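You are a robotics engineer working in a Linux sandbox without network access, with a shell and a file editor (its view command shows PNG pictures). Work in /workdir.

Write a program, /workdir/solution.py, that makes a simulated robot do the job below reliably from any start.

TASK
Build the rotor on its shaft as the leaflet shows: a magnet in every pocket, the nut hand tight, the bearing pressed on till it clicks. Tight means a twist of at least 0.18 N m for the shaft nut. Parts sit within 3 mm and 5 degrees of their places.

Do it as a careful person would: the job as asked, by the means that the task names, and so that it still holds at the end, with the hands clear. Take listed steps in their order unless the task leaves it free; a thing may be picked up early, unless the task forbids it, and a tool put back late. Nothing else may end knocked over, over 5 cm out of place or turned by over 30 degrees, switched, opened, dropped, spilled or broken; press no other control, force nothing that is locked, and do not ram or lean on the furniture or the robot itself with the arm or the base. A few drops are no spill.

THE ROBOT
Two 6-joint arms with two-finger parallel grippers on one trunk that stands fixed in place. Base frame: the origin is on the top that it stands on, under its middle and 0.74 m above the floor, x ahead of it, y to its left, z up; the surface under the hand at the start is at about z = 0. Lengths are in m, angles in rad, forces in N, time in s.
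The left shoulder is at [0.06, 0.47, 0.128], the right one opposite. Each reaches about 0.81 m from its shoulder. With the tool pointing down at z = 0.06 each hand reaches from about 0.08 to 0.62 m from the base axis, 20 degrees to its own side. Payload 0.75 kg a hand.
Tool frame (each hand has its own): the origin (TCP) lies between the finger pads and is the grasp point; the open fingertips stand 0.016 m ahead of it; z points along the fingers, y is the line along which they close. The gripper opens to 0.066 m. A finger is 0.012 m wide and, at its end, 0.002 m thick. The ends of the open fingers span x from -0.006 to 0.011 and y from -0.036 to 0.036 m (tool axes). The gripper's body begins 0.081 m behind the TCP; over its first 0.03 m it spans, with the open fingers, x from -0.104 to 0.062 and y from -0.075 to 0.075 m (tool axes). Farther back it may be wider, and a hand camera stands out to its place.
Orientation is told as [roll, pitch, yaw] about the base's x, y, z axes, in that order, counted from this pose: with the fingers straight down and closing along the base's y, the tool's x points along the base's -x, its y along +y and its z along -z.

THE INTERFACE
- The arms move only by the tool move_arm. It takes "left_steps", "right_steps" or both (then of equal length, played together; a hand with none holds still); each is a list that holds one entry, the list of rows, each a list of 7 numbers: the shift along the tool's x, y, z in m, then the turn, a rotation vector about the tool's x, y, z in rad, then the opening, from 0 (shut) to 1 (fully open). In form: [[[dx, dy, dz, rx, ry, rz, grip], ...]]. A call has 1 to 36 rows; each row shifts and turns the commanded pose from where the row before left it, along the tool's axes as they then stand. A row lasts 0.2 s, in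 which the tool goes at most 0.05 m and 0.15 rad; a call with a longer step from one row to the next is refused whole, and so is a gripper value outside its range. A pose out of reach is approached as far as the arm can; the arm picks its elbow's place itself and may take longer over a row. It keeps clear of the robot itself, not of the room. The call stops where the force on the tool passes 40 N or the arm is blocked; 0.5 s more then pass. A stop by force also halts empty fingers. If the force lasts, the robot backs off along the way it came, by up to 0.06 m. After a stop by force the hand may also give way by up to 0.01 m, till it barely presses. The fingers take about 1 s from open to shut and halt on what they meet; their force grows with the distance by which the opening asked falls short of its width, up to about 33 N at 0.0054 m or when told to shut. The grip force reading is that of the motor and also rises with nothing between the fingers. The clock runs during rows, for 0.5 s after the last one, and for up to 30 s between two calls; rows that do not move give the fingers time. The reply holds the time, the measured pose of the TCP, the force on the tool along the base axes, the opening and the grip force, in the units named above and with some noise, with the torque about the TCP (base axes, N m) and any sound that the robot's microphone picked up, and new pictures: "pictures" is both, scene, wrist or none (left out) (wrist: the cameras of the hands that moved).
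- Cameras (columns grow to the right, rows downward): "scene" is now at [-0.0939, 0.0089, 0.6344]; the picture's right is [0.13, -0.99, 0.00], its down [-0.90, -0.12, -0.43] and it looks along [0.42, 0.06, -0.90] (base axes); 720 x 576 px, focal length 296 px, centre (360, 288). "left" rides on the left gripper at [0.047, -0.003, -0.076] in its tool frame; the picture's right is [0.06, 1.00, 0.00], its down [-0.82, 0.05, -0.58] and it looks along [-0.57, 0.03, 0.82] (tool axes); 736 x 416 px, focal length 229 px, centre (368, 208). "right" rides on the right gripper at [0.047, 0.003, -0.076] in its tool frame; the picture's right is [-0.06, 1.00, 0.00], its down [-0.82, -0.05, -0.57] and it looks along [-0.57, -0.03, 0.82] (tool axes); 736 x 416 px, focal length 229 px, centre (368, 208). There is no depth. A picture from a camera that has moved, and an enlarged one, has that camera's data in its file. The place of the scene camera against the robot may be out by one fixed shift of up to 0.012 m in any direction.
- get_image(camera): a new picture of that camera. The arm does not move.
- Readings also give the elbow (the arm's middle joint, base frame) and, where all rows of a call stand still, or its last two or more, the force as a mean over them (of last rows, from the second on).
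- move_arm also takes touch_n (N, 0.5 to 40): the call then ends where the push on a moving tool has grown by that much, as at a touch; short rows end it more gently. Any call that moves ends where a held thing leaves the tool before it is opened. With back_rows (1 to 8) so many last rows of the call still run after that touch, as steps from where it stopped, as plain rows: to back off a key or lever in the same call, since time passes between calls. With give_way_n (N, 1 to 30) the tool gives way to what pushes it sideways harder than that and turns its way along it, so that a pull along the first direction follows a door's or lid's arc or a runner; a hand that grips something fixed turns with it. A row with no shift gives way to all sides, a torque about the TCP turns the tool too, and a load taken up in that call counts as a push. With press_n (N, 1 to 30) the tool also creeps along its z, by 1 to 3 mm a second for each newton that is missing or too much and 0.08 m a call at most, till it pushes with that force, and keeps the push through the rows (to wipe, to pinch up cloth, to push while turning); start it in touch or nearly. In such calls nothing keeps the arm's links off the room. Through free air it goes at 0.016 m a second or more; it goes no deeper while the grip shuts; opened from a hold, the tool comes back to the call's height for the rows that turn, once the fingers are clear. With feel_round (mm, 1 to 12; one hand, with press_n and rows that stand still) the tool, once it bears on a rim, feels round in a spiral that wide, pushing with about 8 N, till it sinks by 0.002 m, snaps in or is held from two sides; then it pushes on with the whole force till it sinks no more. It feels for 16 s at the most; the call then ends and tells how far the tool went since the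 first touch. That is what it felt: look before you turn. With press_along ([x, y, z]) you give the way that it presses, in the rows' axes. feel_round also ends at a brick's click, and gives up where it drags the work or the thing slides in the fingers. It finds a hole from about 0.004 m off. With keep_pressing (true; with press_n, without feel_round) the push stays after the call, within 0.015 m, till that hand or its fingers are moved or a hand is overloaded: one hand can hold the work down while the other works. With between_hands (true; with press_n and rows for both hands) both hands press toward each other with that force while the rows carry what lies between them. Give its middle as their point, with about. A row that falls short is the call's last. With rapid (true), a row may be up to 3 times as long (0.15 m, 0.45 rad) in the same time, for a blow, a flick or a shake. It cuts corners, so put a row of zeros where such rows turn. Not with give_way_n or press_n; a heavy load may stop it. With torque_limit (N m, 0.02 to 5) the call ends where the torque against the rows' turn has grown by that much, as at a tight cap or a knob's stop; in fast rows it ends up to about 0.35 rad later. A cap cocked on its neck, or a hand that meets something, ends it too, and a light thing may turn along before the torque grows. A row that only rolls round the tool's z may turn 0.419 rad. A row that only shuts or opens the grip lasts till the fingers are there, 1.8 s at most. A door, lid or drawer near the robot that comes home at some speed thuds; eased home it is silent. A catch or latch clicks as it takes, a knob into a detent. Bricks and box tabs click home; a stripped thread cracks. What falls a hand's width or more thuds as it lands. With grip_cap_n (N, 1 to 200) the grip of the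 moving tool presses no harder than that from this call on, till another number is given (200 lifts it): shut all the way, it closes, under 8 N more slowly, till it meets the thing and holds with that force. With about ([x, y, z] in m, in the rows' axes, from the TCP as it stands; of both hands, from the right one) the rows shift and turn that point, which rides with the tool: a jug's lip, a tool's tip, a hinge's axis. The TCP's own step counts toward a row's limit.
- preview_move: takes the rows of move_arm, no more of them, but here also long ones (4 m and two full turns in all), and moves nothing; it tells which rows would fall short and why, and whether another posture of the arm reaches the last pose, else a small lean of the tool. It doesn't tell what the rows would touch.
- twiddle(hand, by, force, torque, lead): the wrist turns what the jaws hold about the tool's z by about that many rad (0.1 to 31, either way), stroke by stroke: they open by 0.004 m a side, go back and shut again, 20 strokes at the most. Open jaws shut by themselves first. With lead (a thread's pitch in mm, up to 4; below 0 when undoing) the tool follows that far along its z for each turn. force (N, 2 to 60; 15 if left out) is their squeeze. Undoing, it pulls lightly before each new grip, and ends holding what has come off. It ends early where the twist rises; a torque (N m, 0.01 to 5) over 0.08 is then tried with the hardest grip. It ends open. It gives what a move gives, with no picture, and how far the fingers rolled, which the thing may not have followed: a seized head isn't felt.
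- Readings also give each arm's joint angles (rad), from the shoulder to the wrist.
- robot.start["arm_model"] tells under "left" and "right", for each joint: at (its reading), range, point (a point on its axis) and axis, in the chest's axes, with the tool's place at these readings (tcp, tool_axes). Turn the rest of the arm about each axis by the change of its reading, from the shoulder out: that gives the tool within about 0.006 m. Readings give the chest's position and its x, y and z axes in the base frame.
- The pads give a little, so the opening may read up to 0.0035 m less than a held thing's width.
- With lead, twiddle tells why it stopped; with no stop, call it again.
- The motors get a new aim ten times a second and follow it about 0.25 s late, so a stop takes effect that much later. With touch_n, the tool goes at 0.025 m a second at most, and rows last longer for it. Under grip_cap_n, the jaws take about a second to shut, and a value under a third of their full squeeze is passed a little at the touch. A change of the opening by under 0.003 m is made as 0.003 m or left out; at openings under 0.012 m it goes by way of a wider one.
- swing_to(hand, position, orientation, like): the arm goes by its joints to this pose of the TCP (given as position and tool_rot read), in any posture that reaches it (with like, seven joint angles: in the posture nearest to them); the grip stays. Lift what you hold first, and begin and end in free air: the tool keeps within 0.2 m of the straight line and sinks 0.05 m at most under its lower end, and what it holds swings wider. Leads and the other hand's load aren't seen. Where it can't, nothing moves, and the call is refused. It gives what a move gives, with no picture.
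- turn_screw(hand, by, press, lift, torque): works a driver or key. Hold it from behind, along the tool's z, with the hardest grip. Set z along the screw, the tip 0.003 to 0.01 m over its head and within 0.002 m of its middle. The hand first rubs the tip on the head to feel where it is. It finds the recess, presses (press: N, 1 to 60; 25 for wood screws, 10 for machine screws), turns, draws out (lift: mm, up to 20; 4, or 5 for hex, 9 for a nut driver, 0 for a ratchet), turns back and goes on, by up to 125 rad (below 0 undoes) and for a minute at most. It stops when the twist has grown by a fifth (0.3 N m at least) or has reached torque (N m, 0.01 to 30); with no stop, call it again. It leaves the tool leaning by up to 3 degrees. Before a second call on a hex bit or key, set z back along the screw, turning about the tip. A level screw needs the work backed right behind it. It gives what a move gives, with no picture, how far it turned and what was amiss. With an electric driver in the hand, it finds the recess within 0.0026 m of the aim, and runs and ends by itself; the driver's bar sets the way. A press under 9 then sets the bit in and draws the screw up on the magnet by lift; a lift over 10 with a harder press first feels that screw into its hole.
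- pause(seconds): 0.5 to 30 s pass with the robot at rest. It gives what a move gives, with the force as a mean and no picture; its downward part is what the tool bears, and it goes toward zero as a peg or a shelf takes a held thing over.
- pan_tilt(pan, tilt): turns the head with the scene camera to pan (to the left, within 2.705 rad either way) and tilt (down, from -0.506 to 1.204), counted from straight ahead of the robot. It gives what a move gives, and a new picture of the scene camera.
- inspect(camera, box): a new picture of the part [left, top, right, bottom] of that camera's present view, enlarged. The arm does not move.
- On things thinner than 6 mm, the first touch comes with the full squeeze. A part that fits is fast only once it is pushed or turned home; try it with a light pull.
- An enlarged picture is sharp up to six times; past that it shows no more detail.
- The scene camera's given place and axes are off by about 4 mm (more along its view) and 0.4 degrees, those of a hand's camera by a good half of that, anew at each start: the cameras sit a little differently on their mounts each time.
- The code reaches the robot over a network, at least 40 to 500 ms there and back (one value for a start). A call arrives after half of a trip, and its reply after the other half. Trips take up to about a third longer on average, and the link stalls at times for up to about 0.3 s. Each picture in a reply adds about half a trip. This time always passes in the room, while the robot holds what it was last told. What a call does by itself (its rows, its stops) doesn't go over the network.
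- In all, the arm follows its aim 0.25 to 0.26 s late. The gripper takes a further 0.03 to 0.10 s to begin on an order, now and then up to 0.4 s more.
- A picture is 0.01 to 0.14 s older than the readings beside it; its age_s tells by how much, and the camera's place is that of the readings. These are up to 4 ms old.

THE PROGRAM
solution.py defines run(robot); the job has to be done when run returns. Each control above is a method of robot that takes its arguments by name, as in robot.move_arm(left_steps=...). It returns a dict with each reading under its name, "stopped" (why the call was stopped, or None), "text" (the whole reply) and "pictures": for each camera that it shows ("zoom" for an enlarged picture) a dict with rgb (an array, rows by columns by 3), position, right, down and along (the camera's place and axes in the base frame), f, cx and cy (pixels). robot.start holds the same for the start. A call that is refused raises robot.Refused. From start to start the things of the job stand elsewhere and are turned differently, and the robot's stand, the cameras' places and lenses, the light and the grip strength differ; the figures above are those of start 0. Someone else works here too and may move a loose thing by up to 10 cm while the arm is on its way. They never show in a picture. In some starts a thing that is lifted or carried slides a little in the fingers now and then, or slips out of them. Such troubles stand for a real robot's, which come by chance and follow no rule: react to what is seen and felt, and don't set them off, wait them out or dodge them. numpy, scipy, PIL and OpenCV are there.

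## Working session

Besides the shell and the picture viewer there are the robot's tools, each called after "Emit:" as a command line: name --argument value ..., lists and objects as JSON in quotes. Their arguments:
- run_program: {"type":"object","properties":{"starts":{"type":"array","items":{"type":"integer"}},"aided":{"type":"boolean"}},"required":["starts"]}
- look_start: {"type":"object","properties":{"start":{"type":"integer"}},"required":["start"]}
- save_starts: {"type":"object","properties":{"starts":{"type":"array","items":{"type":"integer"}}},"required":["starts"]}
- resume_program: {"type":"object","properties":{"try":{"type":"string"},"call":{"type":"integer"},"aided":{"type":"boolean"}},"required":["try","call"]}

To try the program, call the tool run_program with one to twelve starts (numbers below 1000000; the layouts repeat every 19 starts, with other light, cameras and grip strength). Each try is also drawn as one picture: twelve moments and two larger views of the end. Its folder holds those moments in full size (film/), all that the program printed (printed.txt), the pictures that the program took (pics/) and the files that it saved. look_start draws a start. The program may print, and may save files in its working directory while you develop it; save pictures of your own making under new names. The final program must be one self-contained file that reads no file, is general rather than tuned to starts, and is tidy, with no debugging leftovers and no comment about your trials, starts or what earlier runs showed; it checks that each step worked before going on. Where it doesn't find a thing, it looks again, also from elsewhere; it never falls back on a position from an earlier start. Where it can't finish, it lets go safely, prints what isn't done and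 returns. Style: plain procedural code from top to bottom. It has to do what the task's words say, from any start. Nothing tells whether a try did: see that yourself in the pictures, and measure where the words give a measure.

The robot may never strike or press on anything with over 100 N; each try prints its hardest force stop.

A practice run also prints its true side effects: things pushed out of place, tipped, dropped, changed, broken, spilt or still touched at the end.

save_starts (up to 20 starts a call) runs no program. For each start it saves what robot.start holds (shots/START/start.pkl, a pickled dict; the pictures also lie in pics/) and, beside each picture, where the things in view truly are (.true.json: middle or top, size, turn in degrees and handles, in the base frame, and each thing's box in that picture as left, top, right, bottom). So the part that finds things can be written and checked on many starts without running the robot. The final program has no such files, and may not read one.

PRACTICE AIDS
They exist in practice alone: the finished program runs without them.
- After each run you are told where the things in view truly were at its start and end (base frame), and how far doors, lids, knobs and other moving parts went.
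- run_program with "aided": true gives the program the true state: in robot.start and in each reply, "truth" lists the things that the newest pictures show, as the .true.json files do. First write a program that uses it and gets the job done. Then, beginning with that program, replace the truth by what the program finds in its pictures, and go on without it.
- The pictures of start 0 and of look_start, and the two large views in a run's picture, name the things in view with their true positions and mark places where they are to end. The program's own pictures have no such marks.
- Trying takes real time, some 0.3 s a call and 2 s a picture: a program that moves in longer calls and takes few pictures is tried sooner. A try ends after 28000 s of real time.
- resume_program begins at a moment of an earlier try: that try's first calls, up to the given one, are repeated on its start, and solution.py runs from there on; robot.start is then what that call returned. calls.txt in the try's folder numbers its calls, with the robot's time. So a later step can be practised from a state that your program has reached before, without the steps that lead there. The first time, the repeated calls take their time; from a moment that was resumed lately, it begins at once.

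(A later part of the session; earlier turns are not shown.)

View /workdir/tmp/m.png

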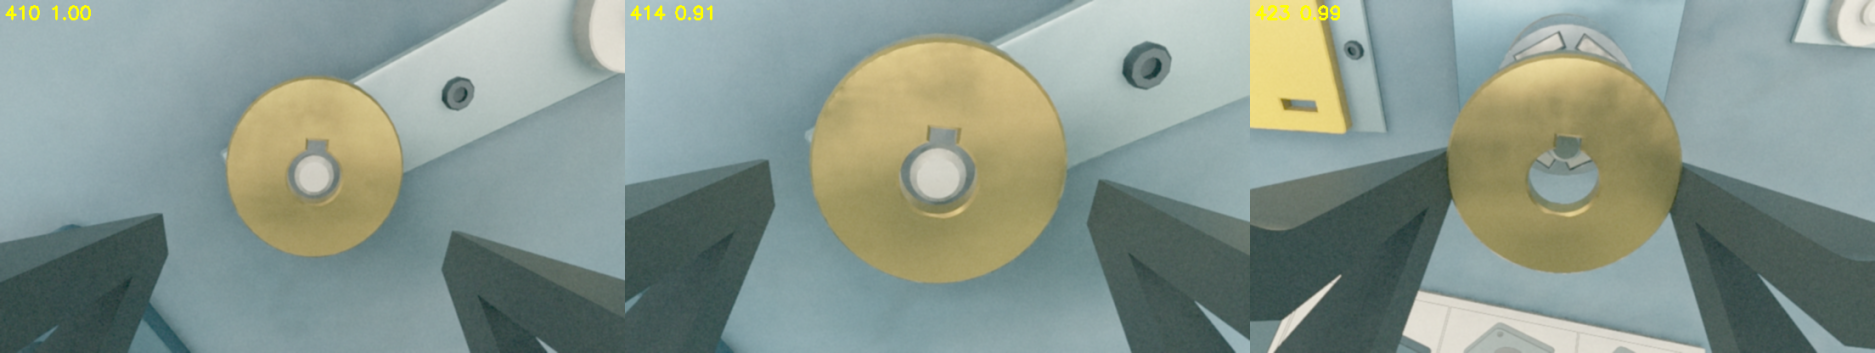

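```bash
cd /workdir; ls dev runs | head -80; wc -l dev/p*.py; cat dev/build.sh
```

```text
dev:
build.sh
dbg.py
debug.py
exp.sh
lg.sh
lib.py
old
p1_geom.py
p2_models.py
p3_vision.py
p4_arm.py
p5_look.py
p6_plan.py
p7_handle.py
p8_mount.py
p9_run.py
show.py

runs:
002_start0
003_start0
004_start0
005_start0
006_start0
007_start0
007_start16
007_start3
008_start0
008_start1
009_start0
009_start12
010_start3
011_start3
012_start3
013_start0
013_start7
014_start0
015_start0
015_start1
015_start16
015_start8
016_start8
017_start8
018_start8
019_start8
020_start8
021_start2
021_start6
021_start8
  105 dev/p1_geom.py
  155 dev/p2_models.py
  192 dev/p3_vision.py
  231 dev/p4_arm.py
  147 dev/p5_look.py
  154 dev/p6_plan.py
  126 dev/p7_handle.py
  235 dev/p8_mount.py
   81 dev/p9_run.py
 1426 total
#!/bin/bash
# usage: build.sh            debug build
#        build.sh clean      final build
#        build.sh RUN CALL   debug build that resumes from a checkpoint
cd /workdir
if [ "$1" = clean ]; then cat dev/p[1-9]_*.py | grep -v '  #D$' > solution.py
else
  cat dev/p[1-9]_*.py dev/debug.py > solution.py
  [ -n "$1" ] && echo "RESUME = '/workdir/runs/$1/ck_$2.pkl'" >> solution.py
fi
python3 -m py_compile solution.py
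```

```bash
cd /workdir; cat dev/p1_geom.py dev/p2_models.py
```

```text
"""Builds the rotor: disc, stack, six magnets, disc, nut, bearing."""
from itertools import permutations, product
from types import SimpleNamespace

import cv2
import numpy as np
from scipy.optimize import least_squares
from scipy.spatial import ConvexHull
from scipy.spatial.transform import Rotation


class Trouble(Exception):
    """Something that keeps the job from being finished."""


class Slipped(Exception):
    """The part has left the fingers."""


# ---------------------------------------------------------------- geometry
# A pose is a 4 x 4 matrix. A part's frame has its origin in the middle of its underside.

MM = 0.001
DEG = np.pi / 180
UP = np.array([0.0, 0.0, 1.0])
FINGERS_DOWN = np.diag([-1.0, 1.0, -1.0])
FULL_GAP = 0.066
TIPS = 0.0163  # from the TCP on to the fingertips
WRIST = 0.2  # from the TCP back to the wrist
STRETCH = 0.6  # the farthest that the wrist goes from the shoulder
CRUISE = 0.175  # the TCP's height on the way, clear of the shaft with any part in the hand


def rot(vector):
    return Rotation.from_rotvec(vector).as_matrix()


def rotvec(matrix):
    return Rotation.from_matrix(matrix[:3, :3]).as_rotvec()


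def rz(angle):
    c, s = np.cos(angle), np.sin(angle)
    return np.array([[c, -s, 0], [s, c, 0], [0, 0, 1.0]])


def pose(position=(0, 0, 0), axes=np.eye(3)):
    T = np.eye(4)
    T[:3, :3], T[:3, 3] = axes, position
    return T


def inv(T):
    return pose(-T[:3, :3].T @ T[:3, 3], T[:3, :3].T)


def apply(T, points):
    return np.asarray(points) @ T[:3, :3].T + T[:3, 3]


def shifted(T, shift):
    return pose(T[:3, 3] + shift, T[:3, :3])


def nudged(T, change):
    """The pose shifted by change[:3] and turned about its own origin by change[3:]."""
    return pose(T[:3, 3] + change[:3], rot(change[3:]) @ T[:3, :3])


def difference(A, B):
    """The change that nudges B onto A."""
    return np.r_[A[:3, 3] - B[:3, 3], rotvec(A[:3, :3] @ B[:3, :3].T)]


def heading(T):
    return np.arctan2(T[1, 0] - T[0, 1], T[0, 0] + T[1, 1])


def lean(T):
    return np.arccos(np.clip(T[2, 2], -1, 1))


def wrap(angle, period=2 * np.pi):
    return (angle + period / 2) % period - period / 2


def norm(vectors):
    return np.linalg.norm(vectors, axis=-1)


def unit(vectors):
    return vectors / np.maximum(norm(vectors), 1e-12)[..., None]


def grid(half, step, heights=(0.0,)):
    """Shifts that fill a level square."""
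    line = np.arange(-round(half / step), round(half / step) + 1) * step
    return np.stack(np.meshgrid(line, line, heights), -1).reshape(-1, 3)


# The part of the table that is searched, in square cells.
CELL = 0.16
CELLS = np.array([(x, y, 0) for x in np.arange(-0.04, 0.5, CELL) for y in np.arange(-0.4, 0.41, CELL)])


# ---------------------------------------------------------------- outlines of the parts (sizes in mm)
# An outline has a row for each sample of an edge: its point, its tangent, the side from which it
# is seen, and the colour that grows outward across it (zero where any contrast will do).

ANY = np.zeros(3)
DARK = np.array([0.58, 0.58, 0.58])
YELLOW = np.array([-0.6, -0.2, 0.8])
RED = np.array([-0.8, 0.6, 0.2])


def level_edge(points, tangents, z, seen, colour):
    count = len(points)
    tangents = np.c_[tangents, np.zeros(count)]
    outward = np.cross(tangents, UP)
    side = {"top": np.tile(UP, (count, 1)), "near": outward, "far": -outward}[seen]
    return np.c_[points * MM, np.full(count, z * MM), tangents, side, np.tile(colour, (count, 1))]


def ring(radius, z, count, seen="top", colour=ANY, at=(0, 0), arc=(0, 360)):
    a = (arc[0] + (np.arange(count) + 0.5) / count * (arc[1] - arc[0])) * DEG
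    return level_edge(radius * np.c_[np.cos(a), np.sin(a)] + at, np.c_[-np.sin(a), np.cos(a)], z, seen, colour)


def chain(corners, z, step, seen="top", colour=ANY):
    """Straight level edges from corner to corner, counterclockwise."""
    edges = []
    for a, b in zip(np.array(corners[:-1], float), np.array(corners[1:], float)):
        along = np.linspace(0, 1, max(2, round(norm(b - a) / step)) + 2)[1:-1, None]
        edges.append(level_edge(a + along * (b - a), np.tile(unit(b - a), (len(along), 1)), z, seen, colour))
    return np.vstack(edges)


def rectangle(hx, hy, z, step, seen="top", colour=ANY, at=(0, 0)):
    return chain(np.array([(hx, -hy), (hx, hy), (-hx, hy), (-hx, -hy), (hx, -hy)]) + at, z, step, seen, colour)


def hexagon(radius, z, step, seen="top", colour=ANY):
    a = np.arange(7) * 60 * DEG
    return chain(radius * np.c_[np.cos(a), np.sin(a)], z, step, seen, colour)


def segment(a, b, count, side, colour=ANY):
    a, b = np.array(a) * MM, np.array(b) * MM
    along = np.linspace(0, 1, count + 2)[1:-1, None]
    return np.c_[a + along * (b - a), np.tile(np.r_[unit(b - a), side, colour], (count, 1))]


def placed(T, edges):
    R = T[:3, :3]
    return np.c_[apply(T, edges[:, :3]), edges[:, 3:6] @ R.T, edges[:, 6:9] @ R.T, edges[:, 9:]]


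def repeated(edges, count):
    return np.vstack([placed(pose(axes=rz(2 * np.pi * k / count)), edges) for k in range(count)])


def box_edges(half, step):
    """The edges of a standing box, each of them once for either of its faces."""
    edges, axes = [], np.diag(half)
    for (face, across, along), side, end in product(permutations(axes), (1, -1), (1, -1)):
        middle = side * face + end * (across - 0.25 * unit(across)) + axes[2]
        edges.append(segment(middle - along, middle + along, round(2 * norm(along) / step), side * unit(face)))
    return np.vstack(edges)


def cylinder(radius, z0, z1, corners=24):
    """Corner points of a solid."""
    return np.vstack([ring(radius, z, corners, arc=(-180 / corners, 360 - 180 / corners))[:, :3] for z in (z0, z1)])


def cuboid(xs, ys, zs):
    return np.stack(np.meshgrid(xs, ys, zs), -1).reshape(-1, 3) * MM


# The key and all keyways point along their part's x.
STAND_BASE = np.vstack([
    rectangle(54.4, 54.4, 11.7, 9, "far"), rectangle(55, 55, 0, 9, "near"),
    repeated(np.vstack([ring(4.35, 15.2, 14, "far", DARK, (43, 43)), ring(4.35, 12, 14, "near", DARK, (43, 43))]), 4),
    ring(23.9, 12, 36, "near", DARK), ring(23.9, 23.6, 36, "far", DARK)])
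STAND_TIP = np.vstack([ring(5.02, 120.5, 24), ring(3.9, 122.1, 16, "near"), ring(6.04, 109.3, 20, "near")])
STAND = np.vstack([STAND_BASE, ring(13, 43.2, 24), STAND_TIP])
STAND_SOLIDS = [(23.5, 12, 24), (17, 26, 33), (13, 34, 43), (9, 44, 98), (6.5, 99, 109), (5.5, 110, 122)]

TRAY = np.vstack([rectangle(42, 72, 13, 9, "far", YELLOW), rectangle(42, 72, 3, 9, "near", YELLOW)])
TRAY_SLOTS = [pose((x * MM, y * MM, 4 * MM)) for y in (50, 0, -50) for x in (-28, 28)]

DISC_RIM = np.vstack([ring(27, 5.4, 60, "far", YELLOW), ring(27, 0.6, 60, "near", YELLOW)])
DISC_KEYWAY = chain([(8.3, -2.95), (11.3, -2.95), (11.3, 2.95), (8.3, 2.95)], 5.6, 0.7)

STACK_POCKETS = placed(pose(axes=rz(30 * DEG)), repeated(rectangle(2.73, 8.76, 32, 2.2, "top", DARK, (20.74, 0)), 6))
STACK_KEYWAY = chain([(8, -2.62), (10.75, -2.62), (10.75, 2.62), (8, 2.62)], 32, 0.9, "top", DARK)
STACK = np.vstack([ring(27, 32, 48), ring(27, 0, 36, "near"), STACK_POCKETS, ring(8.18, 32, 20, "top", DARK, arc=(25, 335))])

NUT = np.vstack([hexagon(13.86, 8.25, 1.6, "far", DARK), hexagon(13.86, 0.75, 1.6, "near", DARK), ring(8.25, 8.25, 30)])
NUT_TOP = hexagon(13, 9, 1.6, "near", DARK)

BEARING = np.vstack([ring(16, 9.2, 36, "far"), ring(12.93, 10, 48, "top", RED), ring(9.17, 10, 36, "top", -RED)])

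MAGNET_HEAD = np.vstack([
    rectangle(2.5, 8.5, 31.5, 1), repeated(segment((2, -8, 32), (2, 8, 32), 14, (1, 0, 0)), 2),
    *(repeated(segment((2.1, y, 13), (2.1, y, 31.5), 10, (1, 0, 0)), 2) for y in (8.5, -8.5))])
MAGNET_BOX = box_edges((2.5, 8.5, 16), 1.2)
POCKETS = [pose(axes=rz((30 + 60 * k) * DEG)) @ pose((20.74 * MM, 0, 0)) for k in range(6)]


def finger_edges(gap):
    """The fingertips' outline as the hand's camera sees it, in the tool's frame."""
    edges = []
    for side in (1, -1):
        y = side * gap / 2 / MM
        corners = [(14.53, y + side * 14.6, -13.7), (8.48, y + side * 1.25, 16.3), (8.48, y, 16.3), (-1.42, y, 16.3), (-8.17, y, -23.7)]
        for k in (0, 2, 3):
            a, b = corners[k:k + 2][::side]
            edges.append(segment(a, b, 14, (0, 0, -1), DARK))
    return np.vstack(edges)


def finger_solids(gap):
    """Corner points of each finger, in the tool's frame."""
    sections = [((-1.7, 8.7), 2, 16.5), ((-8.5, 15), 15.5, -14), ((-20, 27), 27, -50), ((-24, 26), 27, -68)]
    return [np.vstack([cuboid(xs, side * (gap / 2 / MM + np.array([0, thick])), [z]) for xs, thick, z in sections])
            for side in (1, -1)]


def kind(name, outline, period, solid, width=0, tips=0, pad=3.5, detail=np.zeros((0, 12))):
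    """period: the turn after which the outline repeats (degrees, 0 if round). width: across the grip.
    tips: the fingertips' height over the underside. pad: the part's place along the tool's x.
    detail: more edges, for a close look."""
    return SimpleNamespace(name=name, outline=outline, period=period, solid=solid, radius=norm(solid[:, :2]).max(),
                           height=solid[:, 2].max(), width=width * MM, tips=tips * MM, pad=pad * MM, detail=detail)


A_STAND = kind("stand", STAND_BASE, 90, cuboid((-55, 55), (-55, 55), (0, 12)))
A_TRAY = kind("tray", TRAY, 180, cuboid((-42, 42), (-72, 72), (0, 13.5)))
A_DISC = kind("disc", DISC_RIM, 0, cylinder(27, 0, 6), 54, 0, detail=DISC_KEYWAY)
A_STACK = kind("stack", STACK, 60, cylinder(27, 0, 32), 54, 12, detail=STACK_KEYWAY)
A_MAGNET = kind("magnet", MAGNET_HEAD, 180, cuboid((-2.5, 2.5), (-8.5, 8.5), (0, 32)), 17, 14)
A_NUT = kind("nut", NUT, 60, cylinder(13.86, 0, 9, 6), 24, 1.5, pad=0, detail=NUT_TOP)
A_BEARING = kind("bearing", BEARING, 0, cylinder(16, 0, 10), 32, 1.5)
LOOSE = (A_DISC, A_STACK, A_MAGNET, A_NUT, A_BEARING)
KEYED = ("disc", "stack")

# Heights over the table.
PEG = 14 * MM
COLLAR = 43.7 * MM
STACK_FOOT = COLLAR + A_DISC.height
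STACK_TOP = STACK_FOOT + A_STACK.height
NUT_SEAT = STACK_TOP + A_DISC.height
THREAD_START = 97 * MM
BEARING_SEAT = 98.5 * MM
BEARING_CATCH = 100.3 * MM  # where the bearing rests before it is pressed
SHAFT_TIP = 122 * MM
PITCH = 1.5 * MM
```

```bash
cd /workdir; cat dev/p3_vision.py dev/p4_arm.py
```

```text
# ---------------------------------------------------------------- finding outlines in pictures


def camera_pose(picture):
    axes = np.c_[picture["right"], picture["down"], picture["along"]]
    return pose(picture["position"], Rotation.from_matrix(axes).as_matrix())


def make_view(picture, camera):
    """A picture with its camera's pose. Square roots of the colours even out dark and light."""
    image = cv2.GaussianBlur(np.sqrt(picture["rgb"].astype(np.float32) * 255), (0, 0), 0.8)
    return SimpleNamespace(image=image, camera=camera, f=picture["f"], hidden=np.zeros(image.shape[:2], np.uint8),
                           centre=np.array([picture["cx"], picture["cy"]]) - 0.5)


def to_pixels(view, points):
    """Pixels of points that are given in the camera's frame."""
    return points[..., :2] / np.maximum(points[..., 2:], 0.004) * view.f + view.centre


def project(view, points):
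    return to_pixels(view, apply(inv(view.camera), points))


def sample(image, pixels):
    pixels = pixels.astype(np.float32)
    return cv2.remap(image, pixels[..., 0], pixels[..., 1], cv2.INTER_LINEAR, borderMode=cv2.BORDER_REPLICATE)


def hide(view, points, margin=2):
    """Marks what a convex solid covers in the view."""
    hull = cv2.convexHull(np.round(project(view, points)).astype(np.int32))
    cv2.fillConvexPoly(view.hidden, hull, 1)
    cv2.polylines(view.hidden, [hull], True, 1, 2 * margin + 1)


def unshaded(view, T, edges, solids):
    """The samples that the part's own upright cylinders (radius, foot, top) leave in sight."""
    P = edges[:, :3] / MM
    ray = apply(inv(T), view.camera[:3, 3]) / MM - P
    keep = np.ones(len(P), bool)
    for radius, foot, top in solids:
        nearest = -np.sum(P[:, :2] * ray[:, :2], 1) / np.sum(ray[:, :2] ** 2, 1)
        along = np.clip(nearest, (foot - P[:, 2]) / ray[:, 2], (top - P[:, 2]) / ray[:, 2])
        keep &= (P[:, 2] > foot + 0.3) | (norm(P[:, :2] + along[:, None] * ray[:, :2]) > radius)
    return edges[keep]


def facing_samples(view, T, edges):
    """Of the samples that face the camera: point in the camera's frame, pixel, outward normal, colour."""
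    E = placed(inv(view.camera) @ T, edges)
    E = E[(np.sum(E[:, 6:9] * unit(E[:, :3]), 1) < -0.04) & (E[:, 2] > 0.02)]
    pixels = to_pixels(view, E[:, :3])
    tangent = unit(to_pixels(view, E[:, :3] + 1e-4 * E[:, 3:6]) - pixels)
    return E[:, :3], pixels, np.c_[-tangent[:, 1], tangent[:, 0]], E[:, 9:]


def in_sight(view, pixels):
    size = np.array(view.hidden.shape[::-1])
    u, v = np.clip(np.round(pixels), 0, size - 1).astype(int).T
    return np.all((pixels > 3) & (pixels < size - 4), 1) & (view.hidden[v, u] == 0)


def nearest_edges(view, pixels, normals, colours, reach, spread):
    """How far along each normal the likeliest edge lies (px), and its contrast (0 for none)."""
    steps = np.arange(-np.ceil(reach) - 1, np.ceil(reach) + 1.1, 0.5)
    across = pixels[:, None] + steps[:, None] * normals[:, None]
    tangents = np.c_[normals[:, 1], -normals[:, 0]][:, None]
    profile = np.mean([sample(view.image, across + k * spread * tangents) for k in (-1, -0.5, 0, 0.5, 1)], 0)
    slope = profile[:, 2:] - profile[:, :-2]
    slope = np.where(colours.any(1)[:, None], np.einsum("nkc,nc->nk", slope, colours), norm(slope))
    before, here, after, steps = slope[:, :-2], slope[:, 1:-1], slope[:, 2:], steps[2:-2]
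    peak = (here >= before) & (here > after) & (here > 2)
    merit = peak * np.sqrt(np.abs(here)) * np.exp(-(steps / reach) ** 2)
    best = np.arange(len(pixels)), merit.argmax(1)
    bend = np.minimum(before[best] - 2 * here[best] + after[best], -1e-6)
    offset = steps[best[1]] + np.clip(0.25 * (before[best] - after[best]) / bend, -0.5, 0.5)
    return offset, here[best] * peak[best]


def measure(view, T, edges, reach):
    """For the samples in sight: offset to the picture's edge (m), its contrast, how the offset
    changes with a nudge of the pose, and the size of a pixel there."""
    points, pixels, normals, colours = facing_samples(view, T, edges)
    seen = in_sight(view, pixels)
    if seen.sum() < 3:
        return np.zeros(0), np.zeros(0), np.zeros((0, 6)), MM
    points, pixels, normals, colours = points[seen], pixels[seen], normals[seen], colours[seen]
    pixel = np.median(points[:, 2]) / view.f
    offset, contrast = nearest_edges(view, pixels, normals, colours, max(reach / pixel, 1.8), np.clip(0.5 * MM / pixel, 1, 4))
    way = np.c_[normals, -np.sum(normals * points[:, :2], 1) / points[:, 2]] * (view.f * pixel / points[:, 2:])
    way = way @ view.camera[:3, :3].T
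    return offset * pixel, contrast, np.c_[way, np.cross(apply(view.camera, points) - T[:3, 3], way)], pixel


def support(view, T, edges):
    """The share of the samples in sight that lie on an edge of the picture, and their number."""
    offset, contrast, _, pixel = measure(view, T, edges, 0.7 * MM)
    good = (contrast > 2.8) & (np.abs(offset) < max(0.35 * MM, pixel))
    return (good.mean() if len(good) else 0.0), len(good)


def closeness(view, T, edges):
    """Like the support, but finer: 1 where all samples lie exactly on clear edges."""
    offset, contrast, _, _ = measure(view, T, edges, 0.5 * MM)
    return np.sum(np.minimum(contrast / 8, 1) * np.exp(-(offset / (0.3 * MM)) ** 2)) / max(len(offset), 1)


def fit(view, T, edges, doubt, reaches=(2.5, 1.6, 1.0, 0.6, 0.5), expected=None):
    """Refines a part's pose. doubt: how far it may be from the expected pose, for the
    shift along (mm) and the turn about (degrees) the base's axes. reaches: in mm."""
    expected = T if expected is None else expected
    firmness = np.diag(1 / (np.array(doubt) * np.repeat([MM, DEG], 3)) ** 2)
    for reach in reaches:
        offset, contrast, J, pixel = measure(view, T, edges, reach * MM)
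        scatter = max(0.25 * reach * MM, 0.6 * pixel)
        away, change = difference(T, expected), np.zeros(6)
        for _ in range(6):
            weight = np.minimum(contrast / 8, 1) / (scatter ** 2 + (offset - J @ change) ** 2) / 3
            change = np.linalg.solve(J.T @ (weight[:, None] * J) + firmness, J.T @ (weight * offset) - firmness @ away)
        T = nudged(T, change)
    return T


def edge_maps(view, scale, colours):
    """For each colour and each of 16 directions, how clearly such an edge runs through each pixel."""
    image = cv2.resize(view.image, None, fx=scale, fy=scale, interpolation=cv2.INTER_AREA)
    gx, gy = (cv2.Sobel(image, cv2.CV_32F, *order) / 8 for order in ((1, 0), (0, 1)))
    hidden = cv2.resize(view.hidden, image.shape[1::-1], interpolation=cv2.INTER_NEAREST) > 0
    maps = np.zeros((len(colours), 16) + image.shape[:2], np.float32)
    for k in range(16):
        c, s = float(np.cos(k * np.pi / 8)), float(np.sin(k * np.pi / 8))
        across, along = c * gx + s * gy, c * gy - s * gx
        for i, colour in enumerate(colours.astype(np.float32)):
            slope = across @ colour - np.abs(along @ colour) if colour.any() else norm(across) - norm(along)
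            clarity = np.where(hidden, 0, np.maximum(slope, 0) / (np.abs(slope) + 4)).astype(np.float32)
            maps[i, k] = cv2.blur(cv2.dilate(clarity, np.ones((3, 3))), (3, 3))
    maps[:, :, hidden] = 0.2
    maps[..., [0, -1], :] = maps[..., [0, -1]] = 0.1
    return maps


def best_places(view, poses, edges, shifts, pixel, count=1, apart=0.02):
    """Tries each pose with each shift, at a coarseness of pixel (m).
    Gives the best results that lie apart from each other."""
    camera = inv(view.camera)
    places = np.array([T[:3, 3] for T in poses])
    scale = min(1.0, max(np.median(apply(camera, places)[:, 2]), 0.08) / view.f / pixel)
    colours = np.unique(edges[:, 9:], axis=0)
    maps = edge_maps(view, scale, colours)
    height, width = maps.shape[2:]
    steps = (shifts @ camera[:3, :3].T).astype(np.float32)
    merits = np.zeros((len(poses), len(shifts)), np.float32)
    for merit, T in zip(merits, poses):
        points, _, normals, wanted = facing_samples(view, T, edges)
        kinds = norm(wanted[:, None] - colours).argmin(1)
        ways = np.round(np.arctan2(normals[:, 1], normals[:, 0]) * 8 / np.pi).astype(int) % 16
        for point, kind, way in zip(points.astype(np.float32), kinds, ways):
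            u, v = ((to_pixels(view, point + steps) + 0.5) * scale).T
            merit += maps[kind, way, np.clip(v, 0, height - 1).astype(int), np.clip(u, 0, width - 1).astype(int)]
        merit /= max(len(points), 1)
    found = []
    while len(found) < count and merits.max() > 0:
        i, k = np.unravel_index(merits.argmax(), merits.shape)
        found.append(shifted(poses[i], shifts[k]))
        merits[norm((places[:, None] + shifts - found[-1][:3, 3])[..., :2]) < apart] = 0
    return found


def turned(T, angles):
    """The pose turned about its own z by each of the angles (degrees)."""
    return [T @ pose(axes=rz(a * DEG)) for a in angles]


def thinned(edges, count):
    return edges[::max(1, len(edges) // count)]


def locate(view, part, centres, half, pixel, count=3):
    """Looks for a part that lies level within half of any of the centres.
    Gives (support, pose) for its likeliest places, best first."""
    turns = np.linspace(0, part.period, int(part.period * DEG * part.radius / (2.5 * pixel)) + 1, endpoint=False)
    poses = [T for centre in centres for T in turned(pose(centre), turns)]
    found = []
    for T in best_places(view, poses, thinned(part.outline, 110), grid(half, pixel), pixel, count, 1.2 * part.radius):
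        edges = unshaded(view, T, part.outline, STAND_SOLIDS if part is A_STAND else [])
        T = fit(view, T, edges, (5, 5, 2, 0.3, 0.3, 10), np.maximum(np.array([2, 1.5, 1, 0.6, 0.4]) * pixel / MM, 0.5))
        share, seen = support(view, T, edges)
        found.append((share * min(1, 2 * seen / max(1, len(facing_samples(view, T, edges)[0]))), T))
    return sorted(found, key=lambda entry: -entry[0])


# ---------------------------------------------------------------- the arms
# The motors' readings are off by an angle at each joint. "Read" poses are in the robot's terms,
# all others are true ones. Each joint trails its command, by a lag that is learnt for either way.

FRICTION = np.array([3, 10, 5, 3, 4, 4]) * 1e-3
LOADED = np.array([8, 45, 45, 30, 20, 15]) * 1e-3  # the most that a load adds to the lag
FINEST = np.array([0.8, 3, 1.2, 1.5, 1.5, 4]) * 1e-3  # a joint isn't asked to turn by less
STIFFNESS = np.array([150, 200, 170, 60, 80, 7])  # N m for each rad of lag


def read_pose(reply, name):
    axes = Rotation.from_euler("xyz", reply[name + "_tool_rot"]).as_matrix() @ FINGERS_DOWN
    return pose(reply[name + "_position"], axes)


def make_arm(robot, name):
    model, chest = robot.start["arm_model"][name], np.array(robot.start["chest position"])
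    used = [k for k, axis in enumerate(model["axis"]) if any(axis)]
    axes, points, at, limits = (np.array(model[key], float)[used] for key in ("axis", "point", "at", "range"))
    home = pose(model["tcp"] + chest, Rotation.from_matrix(np.transpose(model["tool_axes"])).as_matrix())
    arm = SimpleNamespace(robot=robot, name=name, axes=unit(axes), points=points + chest, at=at, limits=limits, home=home,
                          offsets=np.zeros(6), shift=np.zeros(3), lag=np.array([-FRICTION, FRICTION]),
                          aim=read_pose(robot.start, name), opening=FULL_GAP)
    arm.lens = robot.start["pictures"][name]
    arm.mount = inv(arm.aim) @ camera_pose(arm.lens)
    take_readings(arm, robot.start)
    return arm


def forward(arm, joints):
    """The tool's pose at these joint angles, and how it is nudged by a turn of each joint."""
    T, axes, points = np.eye(4), [], []
    for axis, point, R in zip(arm.axes, arm.points, rot(arm.axes * (joints - arm.at)[:, None])):
        axes.append(T[:3, :3] @ axis)
        points.append(apply(T, point))
        T = T @ pose(point - R @ point, R)
    T = T @ arm.home
    return T, np.c_[np.cross(axes, T[:3, 3] - np.array(points)), axes].T


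def bearing(arm, T):
    x, y, _ = apply(T, (0, 0, -WRIST)) - arm.points[1]
    return np.arctan2(y, x)


def roll(arm, T):
    """About the last joint's angle for this pose."""
    turn = heading(T @ inv(arm.home)) - bearing(arm, T) + bearing(arm, arm.home)
    return wrap(arm.at[5] + np.sign(arm.axes[5, 2]) * turn)


def inverse(arm, T):
    """The joint angles that bring the tool to this pose, or as near as they can."""
    joints = np.r_[arm.at[:5], roll(arm, T)]
    joints[0] += arm.axes[0, 2] * (bearing(arm, T) - bearing(arm, arm.home))
    for _ in range(20):
        here, J = forward(arm, joints)
        step = np.linalg.solve(J.T @ J + 1e-6 * np.eye(6), J.T @ difference(T, here))
        joints += step * min(1, 0.4 / max(np.abs(step).max(), 1e-9))
        if np.abs(step).max() < 1e-5:
            break
    return wrap(joints)


def joints_for(arm, T):
    """What the joints read when the tool truly is at this pose."""
    return wrap(inverse(arm, shifted(T, -arm.shift)) - arm.offsets)


def true_pose(arm, joints):
    return shifted(forward(arm, joints + arm.offsets)[0], arm.shift)


def take_readings(arm, reply):
    arm.reply = reply
    arm.read = read_pose(reply, arm.name)
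    arm.joints = inverse(arm, arm.read)
    arm.tool = true_pose(arm, arm.joints)
    arm.gap = reply[arm.name + "_finger_gap"]


def command(arm, aims, rest=2, **options):
    """Takes the commanded pose through the given read poses, a row for each, and then rests."""
    rows = []
    for aim in list(aims) + [aims[-1] if len(aims) else arm.aim] * rest:
        whole = inv(arm.aim) @ aim
        count = int(max(norm(whole[:3, 3]) / 0.049, norm(rotvec(whole)) / 0.149)) + 1
        for k in range(count):
            shift = rot(-rotvec(whole) * k / count) @ whole[:3, 3] / count
            rows.append([*map(float, shift), *map(float, rotvec(whole) / count), float(np.clip(arm.opening / FULL_GAP, 0, 1))])
        arm.aim = aim
    for k in range(0, len(rows), 36):
        reply = arm.robot.move_arm(**{arm.name + "_steps": [rows[k:k + 36]]}, **options)
        take_readings(arm, reply)
        if reply["stopped"] or "as far as the arm can" in reply["text"]:
            arm.aim = arm.read
            if "left the tool" in reply["text"]:
                raise Slipped
            return False
    return True


def line(arm, A, B, stride):
    """Poses on the straight way from A to B. The tool turns the way that its last joint allows."""
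    turn = wrap(bearing(arm, B) - bearing(arm, A))
    turn += np.sign(arm.axes[5, 2]) * (joints_for(arm, B)[5] - joints_for(arm, A)[5])
    tilt = rotvec(rz(-turn) @ B[:3, :3] @ A[:3, :3].T)
    shift = B[:3, 3] - A[:3, 3]
    count = int(max(norm(shift) / stride, (abs(turn) + norm(tilt)) / 0.125)) + 1
    return [pose(A[:3, 3] + s * shift, rz(s * turn) @ rot(s * tilt) @ A[:3, :3]) for s in np.arange(1, count + 1) / count]


def hand_pose(position, yaw):
    """The tool with its fingers straight down. At yaw 0 its camera is on the side of -x."""
    return pose(position, rz(yaw) @ FINGERS_DOWN)


def drive(arm, path, rest=2, learn=True, **options):
    """Takes the joints through a path of readings, with each command ahead by the joint's lag."""
    aims, reached, sense = [], arm.joints, np.zeros(6)
    for joints in path:
        going = np.abs(joints - reached) > FINEST
        sense, reached = np.where(going, np.sign(joints - reached), sense), np.where(going, joints, reached)
        aims.append(forward(arm, joints + arm.lag.mean(0) + sense * np.diff(arm.lag, axis=0)[0] / 2)[0])
    done = command(arm, aims, rest, **options)
    if done and learn:
        short = np.clip(path[-1] - arm.joints, -0.03, 0.03)
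        arm.lag += short * np.where(np.array([[-1], [1]]) == sense, 0.8, 0.3 * np.abs(sense))
        half = np.clip(np.diff(arm.lag, axis=0)[0] / 2, 0.3 * FRICTION, 2.5 * FRICTION)
        arm.lag = np.clip(arm.lag.mean(0), -LOADED, LOADED) + [-half, half]
    return done


def move(arm, T, stride=0.035, **options):
    return drive(arm, [joints_for(arm, P) for P in line(arm, arm.tool, T, stride)], **options)


def settle(arm, T, slack, tries=8):
    """Brings the tool to within slack of the pose: sideways (mm), in height (mm), in turn (degrees)."""
    weights = 1 / (np.repeat(slack, (2, 1, 3)) * np.repeat([MM, DEG], 3))
    for _ in range(tries):
        miss = difference(T, arm.tool) * weights
        if max(norm(miss[:2]), abs(miss[2]), norm(miss[3:])) < 1:
            return True
        J = forward(arm, arm.joints + arm.offsets)[1] * weights[:, None]
        step = np.linalg.solve(J.T @ J + np.diag((0.025 / FINEST) ** 2), J.T @ miss)
        for _ in range(2):
            free = np.abs(step) > FINEST
            step = np.linalg.solve((J * free).T @ (J * free) + np.diag((0.025 / FINEST) ** 2), (J * free).T @ miss)
        drive(arm, [arm.joints + step])
    return False


def glide(arm, T, slack):
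    """On to the pose along its z in short steps, each of which corrects the one before.
    Tells whether the way was free."""
    rise = (arm.tool[:3, 3] - T[:3, 3]) @ -T[:3, 2]
    for left in np.linspace(rise, 0, max(1, round(rise / 0.0045)) + 1)[1:]:
        step, lag = shifted(T, -left * T[:3, 2]), arm.lag.copy()
        move(arm, step)
        state(arm, 'glide', step)  #D
        if (step[:3, 3] - arm.tool[:3, 3]) @ T[:3, 2] > 0.005 and arm.reply[arm.name + "_wrist_force"][2] > 7:
            arm.lag = lag
            return False
    if slack:
        settle(arm, T, (slack, 1.5, 0.8), 4)
    return True


def push(arm, T, force):
    """Stays at the pose and bears down with that force."""
    joints = joints_for(arm, T)
    return drive(arm, [joints - force * forward(arm, joints + arm.offsets)[1][2] / STIFFNESS], rest=3, learn=False)


def relax(arm):
    drive(arm, [arm.joints], learn=False)


def spare_reach(arm, T):
    return STRETCH - norm(apply(T, (0, 0, -WRIST)) - arm.shift - arm.points[1])


def within_reach(arm, T):
    """The pose, drawn toward the shoulder if need be."""
    while spare_reach(arm, T) < 0.005:
        T = shifted(T, rz(bearing(arm, T)) @ (-0.003, 0, 0))
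    return T


def at_height(T, z):
    return shifted(T, (z - T[2, 3]) * UP)


def tilt(T):
    """How far the fingers are from pointing straight down."""
    return np.pi - lean(T)


def swing(arm, T):
    """To the pose by an even turn of all joints."""
    goal = joints_for(arm, T)
    count = int(np.abs(goal - arm.joints).max() / 0.07) + 2
    return drive(arm, list(np.linspace(arm.joints, goal, count)[1:]), rest=1)


def travel(arm, T):
    """Up, across and down to the pose. After a stop it tries again from higher up."""
    tilted = max(tilt(arm.tool), tilt(T)) > 12 * DEG
    for height in CRUISE + 0.035 * tilted + np.array([0, 0.025, 0.05]):
        start, end = (within_reach(arm, at_height(P, max(height, P[2, 3]))) for P in (arm.tool, T))
        if arm.tool[2, 3] < height - 0.01 and not move(arm, start, 0.02, rest=0, learn=False) and arm.reply["stopped"]:
            continue
        if not (swing(arm, end) if tilted else move(arm, end, rest=1)) and arm.reply["stopped"]:
            continue
        if norm(end[:3, 3] - T[:3, 3]) < 0.001 or move(arm, T, 0.02) or not arm.reply["stopped"]:
            return
    raise Trouble("something is in the %s hand's way" % arm.name)


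def park(arm):
    place = hand_pose((0.27, np.sign(arm.points[1, 1]) * 0.44, 0.22), 0)
    if norm(arm.tool[:3, 3] - place[:3, 3]) > 0.04:
        travel(arm, place)


def set_opening(arm, gap):
    arm.opening = gap
    command(arm, [], rest=3)
```

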